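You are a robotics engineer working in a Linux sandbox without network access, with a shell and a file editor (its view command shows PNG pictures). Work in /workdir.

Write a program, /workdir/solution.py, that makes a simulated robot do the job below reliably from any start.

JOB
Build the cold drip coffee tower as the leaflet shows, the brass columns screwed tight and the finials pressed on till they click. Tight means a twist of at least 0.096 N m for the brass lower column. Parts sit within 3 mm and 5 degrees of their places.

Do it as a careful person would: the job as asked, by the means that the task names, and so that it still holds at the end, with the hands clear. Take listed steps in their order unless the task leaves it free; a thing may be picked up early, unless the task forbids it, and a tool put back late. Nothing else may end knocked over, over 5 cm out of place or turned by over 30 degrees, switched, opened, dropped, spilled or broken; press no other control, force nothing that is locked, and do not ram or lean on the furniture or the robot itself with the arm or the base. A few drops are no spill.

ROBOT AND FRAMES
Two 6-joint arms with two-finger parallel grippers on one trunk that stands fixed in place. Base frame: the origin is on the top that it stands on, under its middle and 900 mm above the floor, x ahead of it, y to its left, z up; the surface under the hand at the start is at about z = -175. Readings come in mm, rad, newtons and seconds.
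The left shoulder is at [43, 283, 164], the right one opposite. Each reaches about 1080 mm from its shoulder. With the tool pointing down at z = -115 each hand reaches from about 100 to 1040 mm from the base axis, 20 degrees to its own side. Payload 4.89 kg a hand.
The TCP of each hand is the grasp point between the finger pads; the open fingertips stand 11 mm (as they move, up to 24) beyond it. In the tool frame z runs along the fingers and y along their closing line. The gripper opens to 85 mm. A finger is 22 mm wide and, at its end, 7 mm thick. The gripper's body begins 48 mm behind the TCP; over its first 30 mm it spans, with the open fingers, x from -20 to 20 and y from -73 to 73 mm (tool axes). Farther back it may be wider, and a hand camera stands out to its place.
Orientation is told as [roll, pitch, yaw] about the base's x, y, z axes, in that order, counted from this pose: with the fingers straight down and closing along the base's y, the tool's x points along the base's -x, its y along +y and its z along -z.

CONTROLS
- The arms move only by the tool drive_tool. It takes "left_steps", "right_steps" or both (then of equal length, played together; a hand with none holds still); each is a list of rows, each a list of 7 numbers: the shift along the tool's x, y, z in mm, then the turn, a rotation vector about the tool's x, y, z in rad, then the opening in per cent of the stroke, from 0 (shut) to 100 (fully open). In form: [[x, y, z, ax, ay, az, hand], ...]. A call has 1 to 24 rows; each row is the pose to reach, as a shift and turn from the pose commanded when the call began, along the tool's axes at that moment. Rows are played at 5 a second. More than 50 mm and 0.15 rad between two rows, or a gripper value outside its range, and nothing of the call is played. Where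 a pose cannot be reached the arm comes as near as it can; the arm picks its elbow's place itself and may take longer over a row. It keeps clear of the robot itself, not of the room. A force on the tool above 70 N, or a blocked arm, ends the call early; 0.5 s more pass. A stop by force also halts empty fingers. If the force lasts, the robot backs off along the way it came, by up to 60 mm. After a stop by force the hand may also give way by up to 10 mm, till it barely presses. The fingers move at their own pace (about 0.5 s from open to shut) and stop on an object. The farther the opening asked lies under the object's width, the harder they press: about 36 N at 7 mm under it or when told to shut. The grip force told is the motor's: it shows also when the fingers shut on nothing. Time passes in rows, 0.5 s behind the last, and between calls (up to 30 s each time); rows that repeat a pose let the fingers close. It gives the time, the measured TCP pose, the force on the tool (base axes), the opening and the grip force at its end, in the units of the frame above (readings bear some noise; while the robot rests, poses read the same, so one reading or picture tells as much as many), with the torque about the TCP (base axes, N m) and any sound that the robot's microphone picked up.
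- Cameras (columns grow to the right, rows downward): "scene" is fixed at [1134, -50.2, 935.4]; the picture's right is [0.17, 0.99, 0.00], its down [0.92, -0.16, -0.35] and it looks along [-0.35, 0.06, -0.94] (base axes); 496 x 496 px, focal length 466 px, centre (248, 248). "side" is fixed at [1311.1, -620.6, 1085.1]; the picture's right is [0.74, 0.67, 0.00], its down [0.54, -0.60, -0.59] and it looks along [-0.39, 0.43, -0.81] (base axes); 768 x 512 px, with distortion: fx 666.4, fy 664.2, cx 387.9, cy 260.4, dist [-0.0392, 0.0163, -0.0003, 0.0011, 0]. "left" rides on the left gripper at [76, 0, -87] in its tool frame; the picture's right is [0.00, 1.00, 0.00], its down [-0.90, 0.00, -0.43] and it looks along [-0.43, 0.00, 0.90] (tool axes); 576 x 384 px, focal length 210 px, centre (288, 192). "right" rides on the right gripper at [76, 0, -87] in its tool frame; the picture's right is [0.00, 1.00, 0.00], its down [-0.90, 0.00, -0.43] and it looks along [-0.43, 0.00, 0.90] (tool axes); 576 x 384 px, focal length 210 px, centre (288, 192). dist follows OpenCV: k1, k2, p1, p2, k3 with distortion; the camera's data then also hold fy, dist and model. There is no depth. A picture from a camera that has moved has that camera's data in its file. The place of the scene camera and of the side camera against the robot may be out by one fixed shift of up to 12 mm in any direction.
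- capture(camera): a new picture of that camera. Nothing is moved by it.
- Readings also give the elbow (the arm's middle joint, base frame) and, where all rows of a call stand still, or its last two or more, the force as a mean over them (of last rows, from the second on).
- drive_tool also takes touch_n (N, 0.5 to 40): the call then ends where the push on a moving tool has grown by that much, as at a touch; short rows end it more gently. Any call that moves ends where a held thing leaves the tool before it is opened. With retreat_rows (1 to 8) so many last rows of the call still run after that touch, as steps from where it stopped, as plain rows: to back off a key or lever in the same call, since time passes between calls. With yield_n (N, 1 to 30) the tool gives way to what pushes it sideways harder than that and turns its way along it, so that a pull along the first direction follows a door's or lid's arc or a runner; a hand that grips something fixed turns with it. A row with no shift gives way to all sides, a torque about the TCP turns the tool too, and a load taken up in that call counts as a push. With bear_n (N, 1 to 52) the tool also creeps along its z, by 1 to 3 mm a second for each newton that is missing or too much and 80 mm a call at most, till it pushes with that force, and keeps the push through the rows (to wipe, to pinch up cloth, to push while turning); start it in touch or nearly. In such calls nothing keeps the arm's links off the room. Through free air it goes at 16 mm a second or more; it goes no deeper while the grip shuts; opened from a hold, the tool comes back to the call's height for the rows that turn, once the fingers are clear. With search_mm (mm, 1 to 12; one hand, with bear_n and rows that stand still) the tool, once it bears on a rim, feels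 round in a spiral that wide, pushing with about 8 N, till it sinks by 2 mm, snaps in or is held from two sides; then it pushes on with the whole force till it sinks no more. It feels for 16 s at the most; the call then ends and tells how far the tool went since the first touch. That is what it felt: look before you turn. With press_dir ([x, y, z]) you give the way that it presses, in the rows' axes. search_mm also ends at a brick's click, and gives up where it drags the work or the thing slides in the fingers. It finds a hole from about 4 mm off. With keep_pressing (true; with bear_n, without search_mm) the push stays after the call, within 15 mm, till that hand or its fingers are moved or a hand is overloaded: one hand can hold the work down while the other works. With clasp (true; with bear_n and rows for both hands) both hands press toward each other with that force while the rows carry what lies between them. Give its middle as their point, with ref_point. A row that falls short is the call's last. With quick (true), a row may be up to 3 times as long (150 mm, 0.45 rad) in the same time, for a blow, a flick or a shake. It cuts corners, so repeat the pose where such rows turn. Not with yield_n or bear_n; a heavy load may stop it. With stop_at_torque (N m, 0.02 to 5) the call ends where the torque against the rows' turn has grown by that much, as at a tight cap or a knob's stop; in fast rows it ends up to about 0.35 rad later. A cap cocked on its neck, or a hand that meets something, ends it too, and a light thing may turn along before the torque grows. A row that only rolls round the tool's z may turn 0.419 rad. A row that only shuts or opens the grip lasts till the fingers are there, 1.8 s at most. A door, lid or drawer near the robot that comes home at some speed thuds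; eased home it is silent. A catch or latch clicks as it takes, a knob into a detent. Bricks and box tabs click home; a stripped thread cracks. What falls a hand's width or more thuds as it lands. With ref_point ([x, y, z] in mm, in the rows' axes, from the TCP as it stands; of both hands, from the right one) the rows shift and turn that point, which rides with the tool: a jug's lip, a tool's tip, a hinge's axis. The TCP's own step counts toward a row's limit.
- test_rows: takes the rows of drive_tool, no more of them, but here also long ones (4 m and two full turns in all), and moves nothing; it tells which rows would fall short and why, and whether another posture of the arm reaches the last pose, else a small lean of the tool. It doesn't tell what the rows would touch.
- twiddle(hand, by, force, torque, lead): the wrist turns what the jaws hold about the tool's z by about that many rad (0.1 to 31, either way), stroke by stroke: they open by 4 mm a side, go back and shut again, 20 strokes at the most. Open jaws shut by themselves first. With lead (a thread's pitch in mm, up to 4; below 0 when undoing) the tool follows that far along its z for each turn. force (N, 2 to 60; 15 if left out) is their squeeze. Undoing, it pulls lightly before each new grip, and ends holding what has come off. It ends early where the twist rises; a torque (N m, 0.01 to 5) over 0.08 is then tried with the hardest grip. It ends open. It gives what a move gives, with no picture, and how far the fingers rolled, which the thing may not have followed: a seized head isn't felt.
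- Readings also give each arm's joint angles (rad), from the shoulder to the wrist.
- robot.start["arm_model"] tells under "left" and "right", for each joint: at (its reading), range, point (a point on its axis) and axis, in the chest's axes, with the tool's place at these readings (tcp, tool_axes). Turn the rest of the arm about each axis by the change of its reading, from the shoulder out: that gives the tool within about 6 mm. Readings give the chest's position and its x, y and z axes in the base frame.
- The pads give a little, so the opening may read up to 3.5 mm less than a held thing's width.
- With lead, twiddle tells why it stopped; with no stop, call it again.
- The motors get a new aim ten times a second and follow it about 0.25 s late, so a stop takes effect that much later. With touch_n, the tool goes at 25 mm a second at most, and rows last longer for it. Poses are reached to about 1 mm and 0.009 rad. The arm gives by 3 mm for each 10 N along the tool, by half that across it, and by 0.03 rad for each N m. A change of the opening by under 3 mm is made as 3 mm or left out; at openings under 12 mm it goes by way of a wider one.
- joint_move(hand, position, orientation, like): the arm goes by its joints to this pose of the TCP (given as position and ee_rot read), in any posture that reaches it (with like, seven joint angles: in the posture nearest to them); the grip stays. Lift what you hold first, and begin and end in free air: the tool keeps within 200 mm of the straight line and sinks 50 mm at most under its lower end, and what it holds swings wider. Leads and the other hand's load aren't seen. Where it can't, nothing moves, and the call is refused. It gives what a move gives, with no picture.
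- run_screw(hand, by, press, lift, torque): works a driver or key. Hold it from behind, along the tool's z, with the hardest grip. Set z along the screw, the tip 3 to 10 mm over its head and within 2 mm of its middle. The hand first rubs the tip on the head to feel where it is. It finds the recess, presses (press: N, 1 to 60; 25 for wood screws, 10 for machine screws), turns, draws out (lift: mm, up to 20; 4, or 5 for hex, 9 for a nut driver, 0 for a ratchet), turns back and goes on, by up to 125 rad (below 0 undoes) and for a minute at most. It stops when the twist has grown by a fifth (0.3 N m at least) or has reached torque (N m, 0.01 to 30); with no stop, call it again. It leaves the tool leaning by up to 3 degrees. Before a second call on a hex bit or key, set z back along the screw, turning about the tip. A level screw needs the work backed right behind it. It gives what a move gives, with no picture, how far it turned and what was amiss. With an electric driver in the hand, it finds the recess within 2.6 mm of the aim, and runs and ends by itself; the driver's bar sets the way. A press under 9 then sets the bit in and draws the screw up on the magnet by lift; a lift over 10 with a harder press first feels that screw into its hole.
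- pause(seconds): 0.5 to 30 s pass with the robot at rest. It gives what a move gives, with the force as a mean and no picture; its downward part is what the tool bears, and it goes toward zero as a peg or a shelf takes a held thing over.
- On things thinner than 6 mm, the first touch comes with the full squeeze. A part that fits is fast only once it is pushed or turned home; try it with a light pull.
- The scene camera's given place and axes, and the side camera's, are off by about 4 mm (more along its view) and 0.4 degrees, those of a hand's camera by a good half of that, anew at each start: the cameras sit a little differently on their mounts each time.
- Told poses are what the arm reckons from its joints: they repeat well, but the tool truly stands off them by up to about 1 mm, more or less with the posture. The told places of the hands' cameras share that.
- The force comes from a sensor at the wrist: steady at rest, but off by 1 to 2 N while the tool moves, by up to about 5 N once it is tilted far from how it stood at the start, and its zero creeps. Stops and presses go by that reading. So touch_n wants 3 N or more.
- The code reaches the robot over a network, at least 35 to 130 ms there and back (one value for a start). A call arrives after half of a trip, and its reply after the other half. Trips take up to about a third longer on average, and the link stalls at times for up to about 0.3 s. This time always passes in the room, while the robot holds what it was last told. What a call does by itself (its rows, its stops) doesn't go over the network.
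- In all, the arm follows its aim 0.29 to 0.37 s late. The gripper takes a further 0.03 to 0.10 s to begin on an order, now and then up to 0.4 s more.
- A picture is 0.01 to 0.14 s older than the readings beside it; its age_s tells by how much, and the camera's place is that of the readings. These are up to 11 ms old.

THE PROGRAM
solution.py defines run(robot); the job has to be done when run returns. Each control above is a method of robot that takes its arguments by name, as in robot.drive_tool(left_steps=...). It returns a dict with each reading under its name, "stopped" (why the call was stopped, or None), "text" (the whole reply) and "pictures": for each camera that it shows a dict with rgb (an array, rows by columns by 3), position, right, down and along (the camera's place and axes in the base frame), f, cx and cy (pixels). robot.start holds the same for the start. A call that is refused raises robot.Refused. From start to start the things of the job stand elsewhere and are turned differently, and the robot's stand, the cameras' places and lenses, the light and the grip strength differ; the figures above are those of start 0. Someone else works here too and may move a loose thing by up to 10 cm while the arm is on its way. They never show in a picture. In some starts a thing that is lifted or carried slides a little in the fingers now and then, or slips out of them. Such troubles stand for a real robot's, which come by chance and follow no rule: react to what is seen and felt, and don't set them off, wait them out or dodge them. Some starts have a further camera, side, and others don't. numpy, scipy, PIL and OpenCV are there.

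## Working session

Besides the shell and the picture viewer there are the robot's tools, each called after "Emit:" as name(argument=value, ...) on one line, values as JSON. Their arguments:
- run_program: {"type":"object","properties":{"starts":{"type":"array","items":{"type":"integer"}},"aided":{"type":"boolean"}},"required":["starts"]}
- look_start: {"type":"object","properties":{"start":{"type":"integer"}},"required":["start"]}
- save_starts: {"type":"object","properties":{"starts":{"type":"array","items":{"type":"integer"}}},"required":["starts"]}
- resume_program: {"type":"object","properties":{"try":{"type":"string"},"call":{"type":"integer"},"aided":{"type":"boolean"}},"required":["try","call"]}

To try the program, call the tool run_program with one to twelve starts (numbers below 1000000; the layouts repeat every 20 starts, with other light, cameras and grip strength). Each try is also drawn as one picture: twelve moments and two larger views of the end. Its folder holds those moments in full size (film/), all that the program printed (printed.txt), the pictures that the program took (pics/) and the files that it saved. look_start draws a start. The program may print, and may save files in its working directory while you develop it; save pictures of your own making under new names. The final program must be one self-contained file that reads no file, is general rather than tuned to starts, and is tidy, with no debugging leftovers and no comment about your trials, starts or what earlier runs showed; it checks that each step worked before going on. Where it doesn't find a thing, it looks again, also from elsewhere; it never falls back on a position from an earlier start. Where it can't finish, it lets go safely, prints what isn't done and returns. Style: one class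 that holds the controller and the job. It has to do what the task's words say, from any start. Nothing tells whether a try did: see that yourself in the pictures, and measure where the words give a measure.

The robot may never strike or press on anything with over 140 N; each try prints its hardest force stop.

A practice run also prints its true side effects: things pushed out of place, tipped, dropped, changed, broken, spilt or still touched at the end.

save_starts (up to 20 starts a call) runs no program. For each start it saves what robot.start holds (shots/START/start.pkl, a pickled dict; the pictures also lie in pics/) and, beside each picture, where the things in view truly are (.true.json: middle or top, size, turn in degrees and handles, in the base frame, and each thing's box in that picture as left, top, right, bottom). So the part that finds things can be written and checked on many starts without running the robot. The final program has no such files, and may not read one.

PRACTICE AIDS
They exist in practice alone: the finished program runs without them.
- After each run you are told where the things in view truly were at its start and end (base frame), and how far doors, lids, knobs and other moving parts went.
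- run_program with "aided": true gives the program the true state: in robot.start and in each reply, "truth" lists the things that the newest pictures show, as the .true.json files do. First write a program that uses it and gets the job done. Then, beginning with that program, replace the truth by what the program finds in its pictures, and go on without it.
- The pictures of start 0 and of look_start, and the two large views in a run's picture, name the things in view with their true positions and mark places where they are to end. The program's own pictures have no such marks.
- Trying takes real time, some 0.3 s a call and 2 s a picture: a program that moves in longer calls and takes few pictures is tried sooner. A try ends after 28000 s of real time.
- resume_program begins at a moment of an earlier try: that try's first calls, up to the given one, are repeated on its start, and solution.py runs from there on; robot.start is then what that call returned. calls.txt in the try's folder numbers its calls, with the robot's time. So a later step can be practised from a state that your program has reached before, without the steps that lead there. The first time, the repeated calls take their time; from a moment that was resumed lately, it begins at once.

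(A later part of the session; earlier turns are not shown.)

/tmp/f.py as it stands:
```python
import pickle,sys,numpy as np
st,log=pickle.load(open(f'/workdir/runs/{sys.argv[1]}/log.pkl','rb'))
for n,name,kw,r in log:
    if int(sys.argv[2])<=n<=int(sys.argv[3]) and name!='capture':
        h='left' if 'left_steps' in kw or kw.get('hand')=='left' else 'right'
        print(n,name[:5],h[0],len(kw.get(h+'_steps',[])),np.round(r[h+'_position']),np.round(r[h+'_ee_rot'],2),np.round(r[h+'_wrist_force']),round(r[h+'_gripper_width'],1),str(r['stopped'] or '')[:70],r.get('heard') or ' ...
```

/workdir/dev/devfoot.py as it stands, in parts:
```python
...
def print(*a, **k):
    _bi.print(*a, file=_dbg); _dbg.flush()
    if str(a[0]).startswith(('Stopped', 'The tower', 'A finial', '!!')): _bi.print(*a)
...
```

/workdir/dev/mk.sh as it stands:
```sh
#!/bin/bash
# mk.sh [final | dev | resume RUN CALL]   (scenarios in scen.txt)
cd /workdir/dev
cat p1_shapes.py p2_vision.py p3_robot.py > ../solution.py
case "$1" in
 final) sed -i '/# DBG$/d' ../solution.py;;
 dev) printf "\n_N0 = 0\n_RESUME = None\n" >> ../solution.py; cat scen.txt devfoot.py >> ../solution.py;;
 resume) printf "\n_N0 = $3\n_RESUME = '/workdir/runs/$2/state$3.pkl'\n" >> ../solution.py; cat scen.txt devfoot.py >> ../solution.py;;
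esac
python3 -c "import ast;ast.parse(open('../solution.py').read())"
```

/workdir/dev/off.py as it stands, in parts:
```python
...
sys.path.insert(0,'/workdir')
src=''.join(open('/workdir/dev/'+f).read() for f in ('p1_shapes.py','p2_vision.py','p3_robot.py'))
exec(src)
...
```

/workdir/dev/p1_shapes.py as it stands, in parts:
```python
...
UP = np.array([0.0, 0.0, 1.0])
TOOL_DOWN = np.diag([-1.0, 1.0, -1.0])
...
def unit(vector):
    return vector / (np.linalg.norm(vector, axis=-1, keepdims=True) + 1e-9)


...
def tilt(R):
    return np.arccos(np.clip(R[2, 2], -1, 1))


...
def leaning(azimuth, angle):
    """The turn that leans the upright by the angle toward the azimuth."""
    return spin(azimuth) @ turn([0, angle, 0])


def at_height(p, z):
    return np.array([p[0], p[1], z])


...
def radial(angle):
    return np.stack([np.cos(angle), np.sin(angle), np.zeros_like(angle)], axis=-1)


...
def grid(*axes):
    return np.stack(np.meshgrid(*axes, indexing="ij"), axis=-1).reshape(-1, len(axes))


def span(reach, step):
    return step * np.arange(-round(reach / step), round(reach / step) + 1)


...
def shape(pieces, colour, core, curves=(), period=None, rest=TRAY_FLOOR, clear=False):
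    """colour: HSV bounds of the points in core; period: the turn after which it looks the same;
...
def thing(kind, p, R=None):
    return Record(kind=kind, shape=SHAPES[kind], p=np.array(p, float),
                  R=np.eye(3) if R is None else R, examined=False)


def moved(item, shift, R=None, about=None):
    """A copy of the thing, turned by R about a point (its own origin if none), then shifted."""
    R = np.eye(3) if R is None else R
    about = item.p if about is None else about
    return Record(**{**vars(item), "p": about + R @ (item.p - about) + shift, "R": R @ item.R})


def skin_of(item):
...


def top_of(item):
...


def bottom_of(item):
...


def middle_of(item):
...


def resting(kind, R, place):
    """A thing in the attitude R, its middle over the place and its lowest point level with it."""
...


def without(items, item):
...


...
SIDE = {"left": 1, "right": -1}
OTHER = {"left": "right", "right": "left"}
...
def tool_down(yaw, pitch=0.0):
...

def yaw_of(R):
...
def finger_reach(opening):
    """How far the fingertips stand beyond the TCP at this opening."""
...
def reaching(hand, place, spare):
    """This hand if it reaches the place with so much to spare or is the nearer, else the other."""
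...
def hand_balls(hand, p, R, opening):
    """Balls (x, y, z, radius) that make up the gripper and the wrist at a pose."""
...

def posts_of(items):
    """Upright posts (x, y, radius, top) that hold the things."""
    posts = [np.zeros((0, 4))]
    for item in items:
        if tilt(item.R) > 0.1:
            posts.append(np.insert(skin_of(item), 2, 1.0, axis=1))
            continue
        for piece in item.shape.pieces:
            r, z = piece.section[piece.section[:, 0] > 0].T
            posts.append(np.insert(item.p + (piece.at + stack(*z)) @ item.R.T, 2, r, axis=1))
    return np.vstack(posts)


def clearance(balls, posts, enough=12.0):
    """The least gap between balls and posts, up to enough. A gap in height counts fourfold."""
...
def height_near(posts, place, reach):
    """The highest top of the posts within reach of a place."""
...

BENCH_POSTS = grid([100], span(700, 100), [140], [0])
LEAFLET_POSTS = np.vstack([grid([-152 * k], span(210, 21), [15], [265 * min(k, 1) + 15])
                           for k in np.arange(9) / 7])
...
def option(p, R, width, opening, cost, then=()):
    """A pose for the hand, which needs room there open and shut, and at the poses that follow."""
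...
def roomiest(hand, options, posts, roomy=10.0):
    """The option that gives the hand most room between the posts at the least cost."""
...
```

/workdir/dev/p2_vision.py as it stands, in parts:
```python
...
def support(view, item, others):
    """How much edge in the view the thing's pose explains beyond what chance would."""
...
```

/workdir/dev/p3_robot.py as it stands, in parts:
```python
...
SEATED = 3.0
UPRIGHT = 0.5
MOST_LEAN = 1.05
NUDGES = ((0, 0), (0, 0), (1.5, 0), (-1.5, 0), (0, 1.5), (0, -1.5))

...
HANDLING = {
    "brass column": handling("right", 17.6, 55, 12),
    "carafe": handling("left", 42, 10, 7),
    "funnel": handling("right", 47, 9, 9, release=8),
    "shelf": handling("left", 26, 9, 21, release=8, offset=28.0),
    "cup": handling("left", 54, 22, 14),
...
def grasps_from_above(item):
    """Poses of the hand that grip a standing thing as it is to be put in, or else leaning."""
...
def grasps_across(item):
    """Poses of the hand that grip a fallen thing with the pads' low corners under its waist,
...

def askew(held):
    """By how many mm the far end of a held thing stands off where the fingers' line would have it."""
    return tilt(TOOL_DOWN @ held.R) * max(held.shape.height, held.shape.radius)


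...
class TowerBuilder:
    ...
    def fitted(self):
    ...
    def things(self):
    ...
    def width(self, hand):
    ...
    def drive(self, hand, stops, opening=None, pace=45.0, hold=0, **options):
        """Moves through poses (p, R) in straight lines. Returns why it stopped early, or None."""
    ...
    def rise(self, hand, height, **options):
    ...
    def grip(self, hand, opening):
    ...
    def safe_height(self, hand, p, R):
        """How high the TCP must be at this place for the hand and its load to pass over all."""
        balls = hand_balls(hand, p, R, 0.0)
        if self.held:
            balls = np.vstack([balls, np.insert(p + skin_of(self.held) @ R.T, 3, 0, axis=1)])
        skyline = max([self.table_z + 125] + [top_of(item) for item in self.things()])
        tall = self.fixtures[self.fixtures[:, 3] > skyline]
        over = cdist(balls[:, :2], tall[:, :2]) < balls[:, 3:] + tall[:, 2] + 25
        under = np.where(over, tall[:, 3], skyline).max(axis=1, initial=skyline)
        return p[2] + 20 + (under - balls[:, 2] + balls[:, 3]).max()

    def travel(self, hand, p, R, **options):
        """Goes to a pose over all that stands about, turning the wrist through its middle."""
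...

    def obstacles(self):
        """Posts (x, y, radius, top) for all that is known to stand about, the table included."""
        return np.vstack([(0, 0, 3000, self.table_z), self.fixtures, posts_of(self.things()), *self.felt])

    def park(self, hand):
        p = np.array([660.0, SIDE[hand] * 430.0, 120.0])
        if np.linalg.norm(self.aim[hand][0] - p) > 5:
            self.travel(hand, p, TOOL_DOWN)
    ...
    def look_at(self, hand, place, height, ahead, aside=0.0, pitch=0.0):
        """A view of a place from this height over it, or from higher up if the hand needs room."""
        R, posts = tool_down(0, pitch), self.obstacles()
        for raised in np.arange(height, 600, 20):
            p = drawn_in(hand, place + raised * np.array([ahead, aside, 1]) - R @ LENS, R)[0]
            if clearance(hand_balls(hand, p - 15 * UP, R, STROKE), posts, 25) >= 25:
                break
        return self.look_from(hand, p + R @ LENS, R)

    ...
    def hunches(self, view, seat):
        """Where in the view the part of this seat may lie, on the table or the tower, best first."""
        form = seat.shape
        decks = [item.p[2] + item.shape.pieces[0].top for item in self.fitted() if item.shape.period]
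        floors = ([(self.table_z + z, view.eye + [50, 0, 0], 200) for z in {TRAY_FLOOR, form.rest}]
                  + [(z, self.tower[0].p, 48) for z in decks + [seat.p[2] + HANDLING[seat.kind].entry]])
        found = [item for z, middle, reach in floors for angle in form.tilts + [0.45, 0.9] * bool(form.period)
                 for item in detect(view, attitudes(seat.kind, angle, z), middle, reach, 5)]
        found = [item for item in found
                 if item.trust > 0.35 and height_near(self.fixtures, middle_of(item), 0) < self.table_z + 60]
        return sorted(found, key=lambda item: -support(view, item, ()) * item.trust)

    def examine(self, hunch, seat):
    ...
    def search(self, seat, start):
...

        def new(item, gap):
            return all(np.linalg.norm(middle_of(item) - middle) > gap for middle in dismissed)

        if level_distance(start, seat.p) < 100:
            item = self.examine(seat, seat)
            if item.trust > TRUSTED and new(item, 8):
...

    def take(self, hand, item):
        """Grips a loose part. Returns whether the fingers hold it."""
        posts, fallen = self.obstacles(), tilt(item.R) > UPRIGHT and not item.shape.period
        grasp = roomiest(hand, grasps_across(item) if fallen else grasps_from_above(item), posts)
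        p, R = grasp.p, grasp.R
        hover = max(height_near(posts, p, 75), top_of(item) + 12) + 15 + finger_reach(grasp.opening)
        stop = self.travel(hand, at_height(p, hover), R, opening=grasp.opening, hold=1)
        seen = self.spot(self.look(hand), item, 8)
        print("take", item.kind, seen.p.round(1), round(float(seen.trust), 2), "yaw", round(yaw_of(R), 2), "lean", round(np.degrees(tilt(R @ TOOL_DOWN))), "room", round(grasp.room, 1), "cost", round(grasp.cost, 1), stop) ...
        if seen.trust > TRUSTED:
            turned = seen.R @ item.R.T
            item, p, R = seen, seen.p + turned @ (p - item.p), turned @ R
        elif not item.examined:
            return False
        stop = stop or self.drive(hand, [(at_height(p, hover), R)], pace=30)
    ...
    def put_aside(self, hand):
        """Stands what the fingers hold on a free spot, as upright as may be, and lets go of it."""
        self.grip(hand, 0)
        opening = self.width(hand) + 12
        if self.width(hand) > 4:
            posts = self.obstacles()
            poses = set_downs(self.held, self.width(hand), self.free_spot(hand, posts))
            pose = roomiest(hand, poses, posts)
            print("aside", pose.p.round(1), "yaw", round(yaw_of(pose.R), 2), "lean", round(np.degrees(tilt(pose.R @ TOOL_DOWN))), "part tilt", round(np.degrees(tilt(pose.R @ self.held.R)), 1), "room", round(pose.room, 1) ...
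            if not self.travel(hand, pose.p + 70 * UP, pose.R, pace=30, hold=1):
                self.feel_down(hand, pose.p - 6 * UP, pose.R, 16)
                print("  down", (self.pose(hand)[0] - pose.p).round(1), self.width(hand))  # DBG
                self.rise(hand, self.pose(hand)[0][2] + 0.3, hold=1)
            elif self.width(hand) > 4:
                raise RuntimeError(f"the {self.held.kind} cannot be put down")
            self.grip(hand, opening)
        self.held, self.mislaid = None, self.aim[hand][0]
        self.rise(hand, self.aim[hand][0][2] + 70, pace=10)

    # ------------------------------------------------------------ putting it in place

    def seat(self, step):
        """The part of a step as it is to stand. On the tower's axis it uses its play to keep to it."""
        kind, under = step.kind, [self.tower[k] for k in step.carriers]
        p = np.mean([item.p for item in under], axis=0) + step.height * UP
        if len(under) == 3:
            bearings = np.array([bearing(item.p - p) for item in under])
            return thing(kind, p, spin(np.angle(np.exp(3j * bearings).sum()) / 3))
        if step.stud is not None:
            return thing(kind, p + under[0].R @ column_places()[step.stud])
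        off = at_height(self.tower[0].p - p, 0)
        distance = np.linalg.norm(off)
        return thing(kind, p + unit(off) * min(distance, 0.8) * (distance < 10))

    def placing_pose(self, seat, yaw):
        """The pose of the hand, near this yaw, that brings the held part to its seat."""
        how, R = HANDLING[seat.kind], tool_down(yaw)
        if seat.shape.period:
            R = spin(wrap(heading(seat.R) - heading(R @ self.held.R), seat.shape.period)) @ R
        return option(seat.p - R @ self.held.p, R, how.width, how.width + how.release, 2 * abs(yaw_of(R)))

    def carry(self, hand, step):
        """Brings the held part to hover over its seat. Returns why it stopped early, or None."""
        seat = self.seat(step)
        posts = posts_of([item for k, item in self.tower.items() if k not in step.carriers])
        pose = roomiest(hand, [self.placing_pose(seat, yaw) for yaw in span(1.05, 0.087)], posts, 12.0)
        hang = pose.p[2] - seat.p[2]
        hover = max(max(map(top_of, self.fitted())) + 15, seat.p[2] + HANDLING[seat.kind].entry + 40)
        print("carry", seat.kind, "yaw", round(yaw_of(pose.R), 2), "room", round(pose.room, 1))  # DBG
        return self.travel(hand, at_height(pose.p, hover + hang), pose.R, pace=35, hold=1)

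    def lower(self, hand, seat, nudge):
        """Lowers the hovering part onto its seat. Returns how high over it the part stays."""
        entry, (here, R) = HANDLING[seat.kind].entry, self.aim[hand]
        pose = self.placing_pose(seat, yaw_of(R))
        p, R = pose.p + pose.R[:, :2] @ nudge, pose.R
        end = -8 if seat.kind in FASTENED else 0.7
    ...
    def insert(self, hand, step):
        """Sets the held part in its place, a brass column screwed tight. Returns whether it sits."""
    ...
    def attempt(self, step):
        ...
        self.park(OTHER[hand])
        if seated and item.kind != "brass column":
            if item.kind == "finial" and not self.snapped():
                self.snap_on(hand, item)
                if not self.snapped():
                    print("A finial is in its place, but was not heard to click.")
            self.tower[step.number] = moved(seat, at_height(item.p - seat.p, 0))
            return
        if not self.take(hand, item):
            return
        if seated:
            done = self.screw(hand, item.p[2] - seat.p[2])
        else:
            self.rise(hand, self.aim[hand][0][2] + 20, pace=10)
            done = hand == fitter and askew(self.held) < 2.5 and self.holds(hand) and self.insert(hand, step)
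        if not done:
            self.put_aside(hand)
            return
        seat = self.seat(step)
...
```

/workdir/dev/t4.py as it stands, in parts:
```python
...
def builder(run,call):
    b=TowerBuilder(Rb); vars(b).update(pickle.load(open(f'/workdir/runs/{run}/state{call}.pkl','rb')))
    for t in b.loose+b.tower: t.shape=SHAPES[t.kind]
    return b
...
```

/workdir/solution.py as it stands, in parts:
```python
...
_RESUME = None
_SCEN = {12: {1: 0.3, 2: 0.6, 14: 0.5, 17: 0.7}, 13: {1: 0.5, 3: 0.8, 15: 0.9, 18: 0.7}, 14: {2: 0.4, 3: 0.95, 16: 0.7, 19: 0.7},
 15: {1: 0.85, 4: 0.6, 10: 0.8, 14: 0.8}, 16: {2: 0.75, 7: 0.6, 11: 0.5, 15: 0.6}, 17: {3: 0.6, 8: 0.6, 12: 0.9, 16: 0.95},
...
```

```bash
cd /workdir/dev; for f in p1_shapes p2_vision p3_robot; do cp $f.py ${f:0:2}_v014.txt; done; python3 - <<'EOF'
def sub(path, pairs):
    s=open(path).read()
    for a,b in pairs:
        assert s.count(a)==1,(a,s.count(a))
        s=s.replace(a,b)
    open(path,'w').write(s)
sub('p1_shapes.py',[
("""BENCH_POSTS = grid([100], span(700, 100), [140], [0])
""","""PARKED = np.array([620.0, 600.0, 130.0])                                # of the left hand
PARKED_POSTS = grid([220, 420, 620], PARKED[1:2], [150], [600])
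BENCH_POSTS = grid([100], span(700, 100), [140], [0])
"""),
("""def posts_of(items):""","""def balls_of(item):
    return np.insert(skin_of(item), 3, 0.0, axis=1)


def posts_of(items):"""),
])
sub('p3_robot.py',[
("""UPRIGHT = 0.5
""","""UPRIGHT = 0.5
CRAMPED = -3.0
"""),
("""def askew(held):""",'''def shoves(item, posts):
    """Poses of the shut hand from which it can push a thing to a place with more room around it."""
    middle, height = middle_of(item), bottom_of(item) + 6 + finger_reach(0)
    for azimuth, far in grid(span(3.0, 0.5), [45, 75]):
        way, steps = radial(azimuth), np.linspace(0, far, 5)[1:]
        swept = np.vstack([balls_of(moved(item, d * way + 3 * UP)) for d in steps])
        cost = (-3 * min(clearance(swept, posts), 0)
                - clearance(np.array([[*at_height(middle + far * way, height + 40), 30]]), posts, 60) / 3)
        p = at_height(middle - (((middle - skin_of(item)) @ way).max() + 20) * way, height)
        for yaw in span(1.5, 0.5):
            R = tool_down(yaw)
            yield option(p, R, 0.0, 0.0, cost + abs(yaw), [(p + (d + 8) * way, R, 0.0) for d in steps])


def askew(held):'''),
("""            balls = np.vstack([balls, np.insert(p + skin_of(self.held) @ R.T, 3, 0, axis=1)])
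""","""            balls = np.vstack([balls, balls_of(moved(self.held, p, R, np.zeros(3)))])
"""),
('''    def obstacles(self):
        """Posts (x, y, radius, top) for all that is known to stand about, the table included."""
        return np.vstack([(0, 0, 3000, self.table_z), self.fixtures, posts_of(self.things()), *self.felt])

    def park(self, hand):
        p = np.array([660.0, SIDE[hand] * 430.0, 120.0])
''','''    def obstacles(self, hand):
        """Posts (x, y, radius, top) for the table and all that is known to be in the hand's way."""
        return np.vstack([(0, 0, 3000, self.table_z), PARKED_POSTS * [1, -SIDE[hand], 1, 1],
                          self.fixtures, posts_of(self.things()), *self.felt])

    def park(self, hand):
        p = PARKED * [1, SIDE[hand], 1]
'''),
("R, posts = tool_down(0, pitch), self.obstacles()","R, posts = tool_down(0, pitch), self.obstacles(hand)"),
("""        found = [item for item in found
                 if item.trust > 0.35 and height_near(self.fixtures, middle_of(item), 0) < self.table_z + 60]
        return sorted(found, key=lambda item: -support(view, item, ()) * item.trust)
""","""        return sorted((item for item in found if item.trust > 0.35),
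                      key=lambda item: -support(view, item, ()) * item.trust)
"""),
("""        def new(item, gap):
            return all(np.linalg.norm(middle_of(item) - middle) > gap for middle in dismissed)
""","""        def new(item, gap):
            middle = middle_of(item)
            return (abs(middle[1]) < 650 and height_near(self.fixtures, middle, 0) < self.table_z + 60
                    and all(np.linalg.norm(middle - other) > gap for other in dismissed))
"""),
('''    def take(self, hand, item):
        """Grips a loose part. Returns whether the fingers hold it."""
        posts, fallen = self.obstacles(), tilt(item.R) > UPRIGHT and not item.shape.period
        grasp = roomiest(hand, grasps_across(item) if fallen else grasps_from_above(item), posts)
        p, R = grasp.p, grasp.R
        hover = max(height_near(posts, p, 75), top_of(item) + 12) + 15 + finger_reach(grasp.opening)
''','''    def best_grasp(self, hand, item):
        fallen = tilt(item.R) > UPRIGHT and not item.shape.period
        return roomiest(hand, grasps_across(item) if fallen else grasps_from_above(item), self.obstacles(hand))

    def hover(self, hand, item, pose):
        """The height at which the hand is free over a thing."""
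        highest = max(height_near(self.obstacles(hand), pose.p, 75), top_of(item) + 12)
        return highest + 15 + finger_reach(pose.opening)

    def take(self, hand, item, grasp):
        """Grips a loose part. Returns whether the fingers hold it."""
        p, R, hover = grasp.p, grasp.R, self.hover(hand, item, grasp)
'''),
('''        """Stands what the fingers hold on a free spot, as upright as may be, and lets go of it."""
        self.grip(hand, 0)
        opening = self.width(hand) + 12
        if self.width(hand) > 4:
            posts = self.obstacles()
''','''        """Stands what the fingers hold on a free spot, as upright as may be, and lets go of it.
        Returns it as it was left there, or None if it is lost."""
        self.grip(hand, 0)
        opening, left = self.width(hand) + 12, None
        if self.width(hand) > 4:
            posts = self.obstacles(hand)
'''),
("""                self.rise(hand, self.pose(hand)[0][2] + 0.3, hold=1)
            elif""","""                self.rise(hand, self.pose(hand)[0][2] + 0.3, hold=1)
                left = moved(self.held, pose.p, pose.R, np.zeros(3))
            elif"""),
("""        self.rise(hand, self.aim[hand][0][2] + 70, pace=10)

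""",'''        self.rise(hand, self.aim[hand][0][2] + 70, pace=10)
        return left

    def clear_away(self, hand, neighbour, item):
        """Puts a loose part aside that keeps the hand from another. Returns whether it has tried."""
        others = without(self.loose, neighbour)
        self.loose, left = others + [item], None
        grasp = self.best_grasp(hand, neighbour)
        print("!! clear away", neighbour.kind, neighbour.p.round(), round(grasp.room, 1))  # DBG
        if grasp.room < CRAMPED:
            left = neighbour
        elif self.take(hand, neighbour, grasp):
            self.rise(hand, self.aim[hand][0][2] + 20, pace=10)
            left = self.put_aside(hand)
        self.loose, self.mislaid = others + [left] * bool(left), item.p
        return left is not neighbour

    def shove(self, hand, item):
        """Pushes a part clear of what it lies against, if the shut fingers can get behind it."""
        posts = self.obstacles(hand)
        pose = roomiest(hand, shoves(item, posts), posts)
        end, hover = pose.stances[-1][0], self.hover(hand, item, pose)
        print("!! shove", item.kind, pose.p.round(), end.round(), round(pose.room, 1), round(pose.cost, 1))  # DBG
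        if pose.room < 1:
            return False
        if not (self.travel(hand, at_height(pose.p, hover), pose.R, opening=0, hold=1)
                or self.drive(hand, [(pose.p, pose.R), (end, pose.R)], pace=5, touch_n=6)):
            self.drive(hand, [(end + 8 * unit(pose.p - end), pose.R)])
        self.mislaid = item.p + end - pose.p
        self.rise(hand, hover, pace=10)
        return True

    def make_room(self, hand, item, grasp):
        """Frees a part that the hand has no room to grip. Returns whether it has moved anything."""
        self.felt, balls = [], hand_balls(hand, grasp.p, grasp.R, grasp.opening)
        return (any(self.clear_away(hand, other, item) for other in self.loose
                    if clearance(balls, posts_of([other])) < 0) or self.shove(hand, item))

'''),
("""        if not self.take(hand, item):
            return
""","""        grasp = self.best_grasp(hand, item)
        if grasp.room < CRAMPED and not seated and self.make_room(hand, item, grasp):
            return
        if not self.take(hand, item, grasp):
            return
"""),
])
EOF
sed -i 's/for t in b.loose+b.tower:/for t in b.things():/' t4.py
cat > /tmp/t6.py <<'EOF'
import sys; sys.argv=['x']
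__name__='m'
exec(open('/workdir/dev/t4.py').read())
for run,call,kind,mid,tl,az in (('014_start157',78,'brass column',(691.4,-336.2,-170.6),90,-56),('014_start163',263,'cup',(547.4,-72.6,-175.2),53.1,-103),('014_start155',306,'black column',(650.5,-122.9,-153.6),11.7,92)):
    b=builder(run,call); b.felt=[]
    it=resting(kind,leaning(np.radians(az),np.radians(tl)),np.array(mid)); hand=HANDLING[kind].hand
    t0=time.time(); g=b.best_grasp(hand,it); balls=hand_balls(hand,g.p,g.R,g.opening)
    print(kind,g.room,[(o.kind,o.p.round()) for o in b.loose if clearance(balls,posts_of([o]))<0],time.time()-t0)
    posts=b.obstacles(hand); s=roomiest(hand,shoves(it,posts),posts); end=s.stances[-1][0]
    print('  shove',s.p.round(),end.round(),yaw_of(s.R),s.room,s.cost,time.time()-t0)
    d=end-s.p; g=b.best_grasp(hand,moved(it,d-8*unit(d))); print('  then',g.room)
EOF
python3 /tmp/t6.py
```

```text
brass column -3.9210935453547116 [('black column', array([ 674., -256., -171.])), ('black column', array([ 674., -341., -171.]))] 6.280075550079346
  shove [ 724. -407. -141.] [ 702. -359. -141.] 0.0 -3.146450196242622 11.899298859664716 21.048574924468994
  then -1.5664794804594635
cup -5.2208677504727845 [] 5.8702497482299805
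  shove [ 543. -132. -145.] [ 547.  -79. -145.] 0.0 -7.6226882141669705 -8.97809776555519 18.163777112960815
  then -3.8707012031345425
black column -7.203900403303312 [] 17.613011598587036
  shove [ 665.  -92. -124.] [ 630. -167. -124.] 0.0 -27.056441392155122 -13.939865857068346 31.681897401809692
  then 10.0
```

```bash
cd /workdir/dev; cat > /tmp/t6.py <<'EOF'
import sys; sys.argv=['x']
__name__='m'
exec(open('/workdir/dev/t4.py').read())
for run,call,kind,mid,tl,az in (('014_start163',263,'cup',(547.4,-72.6,-175.2),53.1,-103),):
    b=builder(run,call); b.felt=[]
    it=resting(kind,leaning(np.radians(az),np.radians(tl)),np.array(mid)); hand=HANDLING[kind].hand
    posts=b.obstacles(hand); s=roomiest(hand,shoves(it,posts),posts)
    print([(t.kind,t.p.round()) for t in b.fitted()])
    for st in s.stances:
        balls=hand_balls(hand,*st)
        aside = cdist(balls[:, :2], posts[:, :2]) - posts[:, 2] - balls[:, 3:]
        g=np.maximum(aside,4*((balls[:,2]-balls[:,3])[:,None]-posts[:,3])); i,j=np.unravel_index(g.argmin(),g.shape)
        print(st[0].round(),g.min().round(1),balls[i].round(),posts[j].round())
EOF
python3 /tmp/t6.py
```

```text
[('base', array([ 659.,  -75., -174.])), ('brass column', array([ 601.,  -90., -154.])), ('brass column', array([ 701., -118., -154.])), ('brass column', array([ 675.,  -17., -154.])), ('carafe', array([ 659.,  -75., -154.])), ('funnel', array([659., -75., -97.])), ('shelf', array([659., -75., -59.]))]
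[ 543. -132. -145.] 16.1 [ 543. -132.  -35.   42.] [601. -90.  13. -59.]
[ 543. -132. -145.] 16.1 [ 543. -132.  -35.   42.] [601. -90.  13. -59.]
[ 545. -113. -145.] 5.3 [ 545. -113.  -35.   42.] [601. -90.  13. -59.]
[ 545. -102. -145.] 1.2 [ 545. -102.  -35.   42.] [601. -90.  13. -59.]
[ 546.  -91. -145.] -0.9 [465. -33.  97.  58.] [413.  18.  15.  67.]
[ 547.  -79. -145.] -7.6 [465. -23.  97.  58.] [413.  18.  15.  67.]
```

```bash
cd /workdir/dev; cat > /tmp/t6.py <<'EOF'
import sys; sys.argv=['x']
__name__='m'
exec(open('/workdir/dev/t4.py').read())
for run,call,kind,mid,tl,az in (('014_start163',263,'cup',(547.4,-72.6,-175.2),53.1,-103),):
    b=builder(run,call); b.felt=[]
    it=resting(kind,leaning(np.radians(az),np.radians(tl)),np.array(mid)); hand='right'
    g=b.best_grasp(hand,it); print(g.room,g.cost,yaw_of(g.R),tilt(g.R@TOOL_DOWN))
    posts=b.obstacles(hand); s=roomiest(hand,shoves(it,posts),posts)
    for st in s.stances+g.stances:
        balls=hand_balls(hand,*st)
        aside = cdist(balls[:, :2], posts[:, :2]) - posts[:, 2] - balls[:, 3:]
        g=np.maximum(aside,4*((balls[:,2]-balls[:,3])[:,None]-posts[:,3])); i,j=np.unravel_index(g.argmin(),g.shape)
        print(st[0].round(),g.min().round(1),balls[i].round(),posts[j].round())
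    end=s.stances[-1][0]; d=end-s.p
    for hand in SIDE: g=b.best_grasp(hand,moved(it,d-8*unit(d))); print('  then',g.room)
EOF
python3 /tmp/t6.py
```

```text
-5.2208677504727845 7.315332095464205 1.3439035240356336 0.9
[ 544.  -19. -145.] 4.2 [ 530.   21. -122.    0.] [ 520.   38.   15. -122.]
[ 544.  -19. -145.] 4.2 [ 530.   21. -122.    0.] [ 520.   38.   15. -122.]
[ 545.  -38. -145.] 11.1 [525.  35. -83.   0.] [499.  34.  15. -84.]
[ 546.  -50. -145.] 12.5 [546. -50. -35.  42.] [601. -90.  13. -59.]
[ 547.  -61. -145.] 5.8 [547. -61. -35.  42.] [601. -90.  13. -59.]
[ 547.  -72. -145.] 0.7 [547. -72. -35.  42.] [601. -90.  13. -59.]
[ 543.  -94. -127.] 1.3 [ 586.  -87. -131.    0.] [601. -90.  13. -59.]
[ 543.  -94. -127.] -5.2 [ 592.  -91. -129.    0.] [601. -90.  13. -59.]
  then 10.0
  then 10.0
```

```bash
cd /workdir/dev; cat > /tmp/sub.py <<'EOF'
def sub(path, pairs):
    s=open('/workdir/dev/'+path).read()
    for a,b in pairs:
        assert s.count(a)==1,(a,s.count(a))
        s=s.replace(a,b)
    open('/workdir/dev/'+path,'w').write(s)
EOF
python3 - <<'EOF'
exec(open('/tmp/sub.py').read())
sub('p3_robot.py',[
("""        if pose.room < 1:
            return False
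""","""        if pose.room < 0:
            return False
        self.park(OTHER[hand])
"""),
("""        return (any(self.clear_away(hand, other, item) for other in self.loose
                    if clearance(balls, posts_of([other])) < 0) or self.shove(hand, item))
""","""        neighbours = [other for other in self.loose if clearance(balls, posts_of([other])) < 0]
        hands = dict.fromkeys([hand, reaching(OTHER[hand], middle_of(item), 80)])
        return (any(self.clear_away(hand, other, item) for other in neighbours)
                or any(self.shove(either, item) for either in hands))
"""),
])
EOF
sed -i "s/^_SCEN = {/_SCEN = {'resume': {'stop': 3}, /" scen.txt; ./mk.sh resume 014_start157 78
```

```text
(no output)
```

Emit:
resume_program(try="014_start157", call=78)

```text
start 157: the program ran to its end; ended at 643 s after 111 calls; force stops 0; side effects: none; picture: runs/015_start157/film.png
truly, at the start (base frame, mm): coffee tower base middle [770.0, -23.0, -159.0], turned -59.0 degrees; small coffee carafe middle [623.0, 334.0, -138.0], turned 88.0 degrees; carafe funnel middle [750.0, -430.0, -161.0], turned 90.0 degrees; black upper column middle [675.0, -425.0, -122.0], turned 90.0 degrees; black upper column middle [675.0, -340.0, -122.0], turned 90.0 degrees; black upper column middle [675.0, -255.0, -122.0], turned 90.0 degrees; walnut tower shelf middle [632.0, 194.0, -155.0], turned 88.0 degrees; walnut tower shelf middle [781.0, 298.0, -155.0], turned 88.0 degrees; amber grounds cup middle [698.0, 332.0, -141.0], turned 88.0 degrees; white filter disc middle [820.0, -425.0, -155.0], turned 90.0 degrees; steel drip spreader middle [820.0, -340.0, -159.0], turned 90.0 degrees; blue water chamber middle [761.0, 159.0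, -136.0], turned 88.0 degrees; red drip valve middle [834.0, 156.0, -149.0], turned 88.0 degrees; walnut chamber lid middle [820.0, -255.0, -158.0], turned 90.0 degrees; brass lower column middle [605.0, -425.0, -113.0], turned 90.0 degrees; brass lower column middle [605.0, -340.0, -113.0], turned 90.0 degrees
truly, at the end (base frame, mm): coffee tower base middle [771.0, -24.0, -159.0], turned -59.0 degrees; small coffee carafe middle [623.0, 334.0, -138.0], turned 88.0 degrees; carafe funnel middle [750.0, -430.0, -161.0], turned 90.0 degrees; black upper column middle [675.0, -425.0, -122.0], turned 90.0 degrees; black upper column middle [441.0, -301.0, -126.0], turned 90.0 degrees; black upper column middle [530.0, -120.0, -126.0], turned 91.0 degrees; walnut tower shelf middle [632.0, 194.0, -155.0], turned 88.0 degrees; walnut tower shelf middle [781.0, 298.0, -155.0], turned 88.0 degrees; amber grounds cup middle [698.0, 332.0, -141.0], turned 88.0 degrees; white filter disc middle [820.0, -425.0, -155.0], turned 90.0 degrees; steel drip spreader middle [820.0, -340.0, -159.0], turned 90.0 degrees; blue water chamber middle [761.0, 159.0, -136.0], turned 88.0 degrees; red drip valve middle [834.0, 156.0, -149.0], turned 88.0 degrees; walnut chamber lid middle [820.0, -255.0, -158.0], turned 90.0 degrees; brass lower column middle [771.0, -84.0, -97.0], turned 50.0 degrees; brass lower column middle [718.0, 6.0, -97.0], turned 95.0 degrees
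!! layout -1 {'stop': 3}
!! clear away black column [ 674. -256. -171.] 10.0
!! clear away black column [ 674. -341. -171.] 10.0
!! Traceback (most recent call last):
  File "solution.py", line 1775, in run
    if b.to_do(): b.fit(b.to_do()[0])
                  ~~~~~^^^^^^^^^^^^^^
  File "solution.py", line 1738, in fit
    if step.number > scen.get('stop', 99): raise RuntimeError('dev stop')
                                           ^^^^^^^^^^^^^^^^^^^^^^^^^^^^^^
RuntimeError: dev stop

!! end call 189 sim 643 real 514 cpu 80
```

```bash
cd /workdir/dev; sed -i "s/'resume': {'stop': 3}/'resume': {'stop': 7}/" scen.txt; ./mk.sh resume 014_start163 263
```

```text
(no output)
```

Emit:
resume_program(try="014_start163", call=263)

```text
start 163: the program ran to its end; ended at 1229 s after 93 calls; force stops 0; side effects: none; picture: runs/016_start163/film.png
truly, at the start (base frame, mm): coffee tower base middle [659.0, -76.0, -159.0], turned 105.0 degrees; small coffee carafe middle [650.0, 345.0, -138.0], turned 85.0 degrees; carafe funnel middle [750.0, -430.0, -161.0], turned 90.0 degrees; black upper column middle [675.0, -425.0, -122.0], turned 90.0 degrees; black upper column middle [675.0, -340.0, -122.0], turned 90.0 degrees; black upper column middle [675.0, -255.0, -122.0], turned 90.0 degrees; walnut tower shelf middle [652.0, 205.0, -155.0], turned 85.0 degrees; walnut tower shelf middle [807.0, 301.0, -155.0], turned 85.0 degrees; amber grounds cup middle [725.0, 339.0, -141.0], turned 85.0 degrees; white filter disc middle [820.0, -425.0, -155.0], turned 90.0 degrees; steel drip spreader middle [820.0, -340.0, -159.0], turned 90.0 degrees; blue water chamber middle [779.0, 163.0, -136.0], turned 85.0 degrees; red drip valve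 middle [852.0, 156.0, -149.0], turned 85.0 degrees; walnut chamber lid middle [820.0, -255.0, -158.0], turned 90.0 degrees; brass lower column middle [605.0, -425.0, -113.0], turned 90.0 degrees; brass lower column middle [605.0, -340.0, -113.0], turned 90.0 degrees
truly, at the end (base frame, mm): coffee tower base middle [657.0, -79.0, -159.0], turned 108.0 degrees; small coffee carafe middle [657.0, -79.0, -122.0], turned 106.0 degrees; carafe funnel middle [657.0, -79.0, -88.0], turned 170.0 degrees; black upper column middle [675.0, -425.0, -122.0], turned 90.0 degrees; black upper column middle [675.0, -340.0, -122.0], turned 90.0 degrees; black upper column middle [675.0, -255.0, -122.0], turned 90.0 degrees; walnut tower shelf middle [643.0, -84.0, -56.0], turned 108.0 degrees; walnut tower shelf middle [807.0, 301.0, -155.0], turned 85.0 degrees; amber grounds cup middle [657.0, -79.0, -36.0], turned 97.0 degrees; white filter disc middle [820.0, -425.0, -155.0], turned 90.0 degrees; steel drip spreader middle [820.0, -340.0, -159.0], turned 90.0 degrees; blue water chamber middle [779.0, 163.0, -136.0], turned 85.0 degrees; red drip valve middle [852.0, 156.0, -149.0], turned 85.0 degrees; walnut chamber lid middle [820.0, -255.0, -158.0], turned 90.0 degrees; brass lower column middle [670.0, -20.0, -97.0], turned 100.0 degrees; brass lower column middle [702.0, -119.0, -97.0], turned 100.0 degrees
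!! layout -1 {'stop': 7}
!! shove cup [ 543. -132. -145.] [ 547.  -79. -145.] -7.5 -9.0
!! shove cup [ 544.  -19. -145.] [ 548.  -72. -145.] 0.5 -4.5
!! Traceback (most recent call last):
  File "solution.py", line 1775, in run
    if b.to_do(): b.fit(b.to_do()[0])
                  ~~~~~^^^^^^^^^^^^^^
  File "solution.py", line 1738, in fit
    if step.number > scen.get('stop', 99): raise RuntimeError('dev stop')
                                           ^^^^^^^^^^^^^^^^^^^^^^^^^^^^^^
RuntimeError: dev stop

!! end call 356 sim 1229 real 813 cpu 298
```

```bash
cd /workdir; grep -v 'pic #\|  press' runs/016_start163/debug.txt | cut -c1-190 | head -40
```

```text
!! layout -1 {'stop': 7}
 -- attempt 1 call 263
  hunches [([547.0, -72.0, -139.0], 55, 0.65, 37), ([436.0, 110.0, -139.0], 55, 0.42, 10), ([448.0, 96.0, -143.0], 89, 0.4, 10), ([432.0, 41.0, -139.0], 55, 0.4, 8), ([416.0, 159.0, -139.0],
  examined cup [ 547.6  -72.4 -143.9] tilt 53.0 az -103 bottom -175.2 trust 0.76 5 views
!! shove cup [ 543. -132. -145.] [ 547.  -79. -145.] -7.5 -9.0
!! shove cup [ 544.  -19. -145.] [ 548.  -72. -145.] 0.5 -4.5
 -- attempt 2 call 281
  hunches [([548.0, -115.0, -139.0], 55, 0.68, 40), ([424.0, 68.0, -139.0], 55, 0.45, 11), ([606.0, -16.0, -20.0], 55, 0.39, 11), ([606.0, -16.0, -19.0], 55, 0.37, 10), ([706.0, -68.0, -123.
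  examined cup [ 548.1 -116.  -144.3] tilt 53.8 az -105 bottom -175.5 trust 0.78 5 views
take cup [ 554.5  -92.7 -161.8] 0.81 yaw 1.32 lean 9 room 10.0 cost 5.8 None
  width 54.0 None
  held [-30.7   0.   38.1] was [-30.8   0.   38.1] tilt [ 0.  0. -0.] 1.0 
aside [ 475.4 -210.  -125.3] yaw 0.0 lean 45 part tilt 0.3 room 10.0 cost 0.2
  down [ 0.7 -0.7 -0.8] 54.0
 -- attempt 3 call 309
  hunches [([469.0, -210.0, -140.0], 0, 0.81, 45), ([469.0, -210.0, -140.0], 180, 0.56, 23), ([480.0, -219.0, -139.0], 55, 0.38, 12), ([688.0, -235.0, -143.0], 89, 0.45, 3), ([581.0, -235.0,
  examined cup [ 469.9 -209.8 -145.5] tilt 0.0 az 180 bottom -175.0 trust 0.82 5 views
take cup [ 470.3 -208.  -175. ] 0.04 yaw 0.0 lean 0 room 10.0 cost 0.0 None
  width 0.0 None
  missed [ 0.6 -0.6  0.7] None
 -- attempt 4 call 328
  hunches [([520.0, -156.0, -140.0], 0, 0.84, 50), ([524.0, -154.0, -140.0], 180, 0.6, 27), ([530.0, -153.0, -139.0], 55, 0.57, 29), ([672.0, -234.0, -143.0], 89, 0.55, 5), ([647.0, -413.0, 
  examined cup [ 522.2 -155.4 -145.5] tilt 0.0 az 127 bottom -175.0 trust 0.85 5 views
take cup [ 522.1 -155.6 -175. ] 0.91 yaw 0.0 lean 0 room 10.0 cost 0.0 None
  width 53.5 None
  held [ 0.8  0.1 57.2] was [ 0.4 -0.  57.2] tilt [0.  0.2 0. ] 0.95 
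carry cup yaw 0.0 room 12.0
  held [ 0.8  0.  57.2] was [ 0.8  0.1 57.2] tilt [-0. -0.  0.] 0.94 
  tower [-2.4 -3.5  0. ] 0.068 0.72
  part shelf [656.2 -78.6 -58.9] [-0.1 -0. ] -0.729 0.72
  touch None [ 0.8 -0.2  1.6] [0.0, -0.1, -0.4]
  tower [-0.2  0.3  0. ] -0.003 0.71
  part cup [655.9 -77.9 -64.4] [-0.3  0.2] -0.002 0.84
--- step 8 filter call 356 t 1229.1 real 813 cpu 298
!! Traceback (most recent call last):
  File "solution.py", line 1775, in run
    if b.to_do(): b.fit(b.to_do()[0])
                  ~~~~~^^^^^^^^^^^^^^
  File "solution.py", line 1738, in fit
    if step.number > scen.get('stop', 99): raise RuntimeError('dev stop')
```

```bash
cd /workdir/dev; ./mk.sh dev
```

```text
(no output)
```

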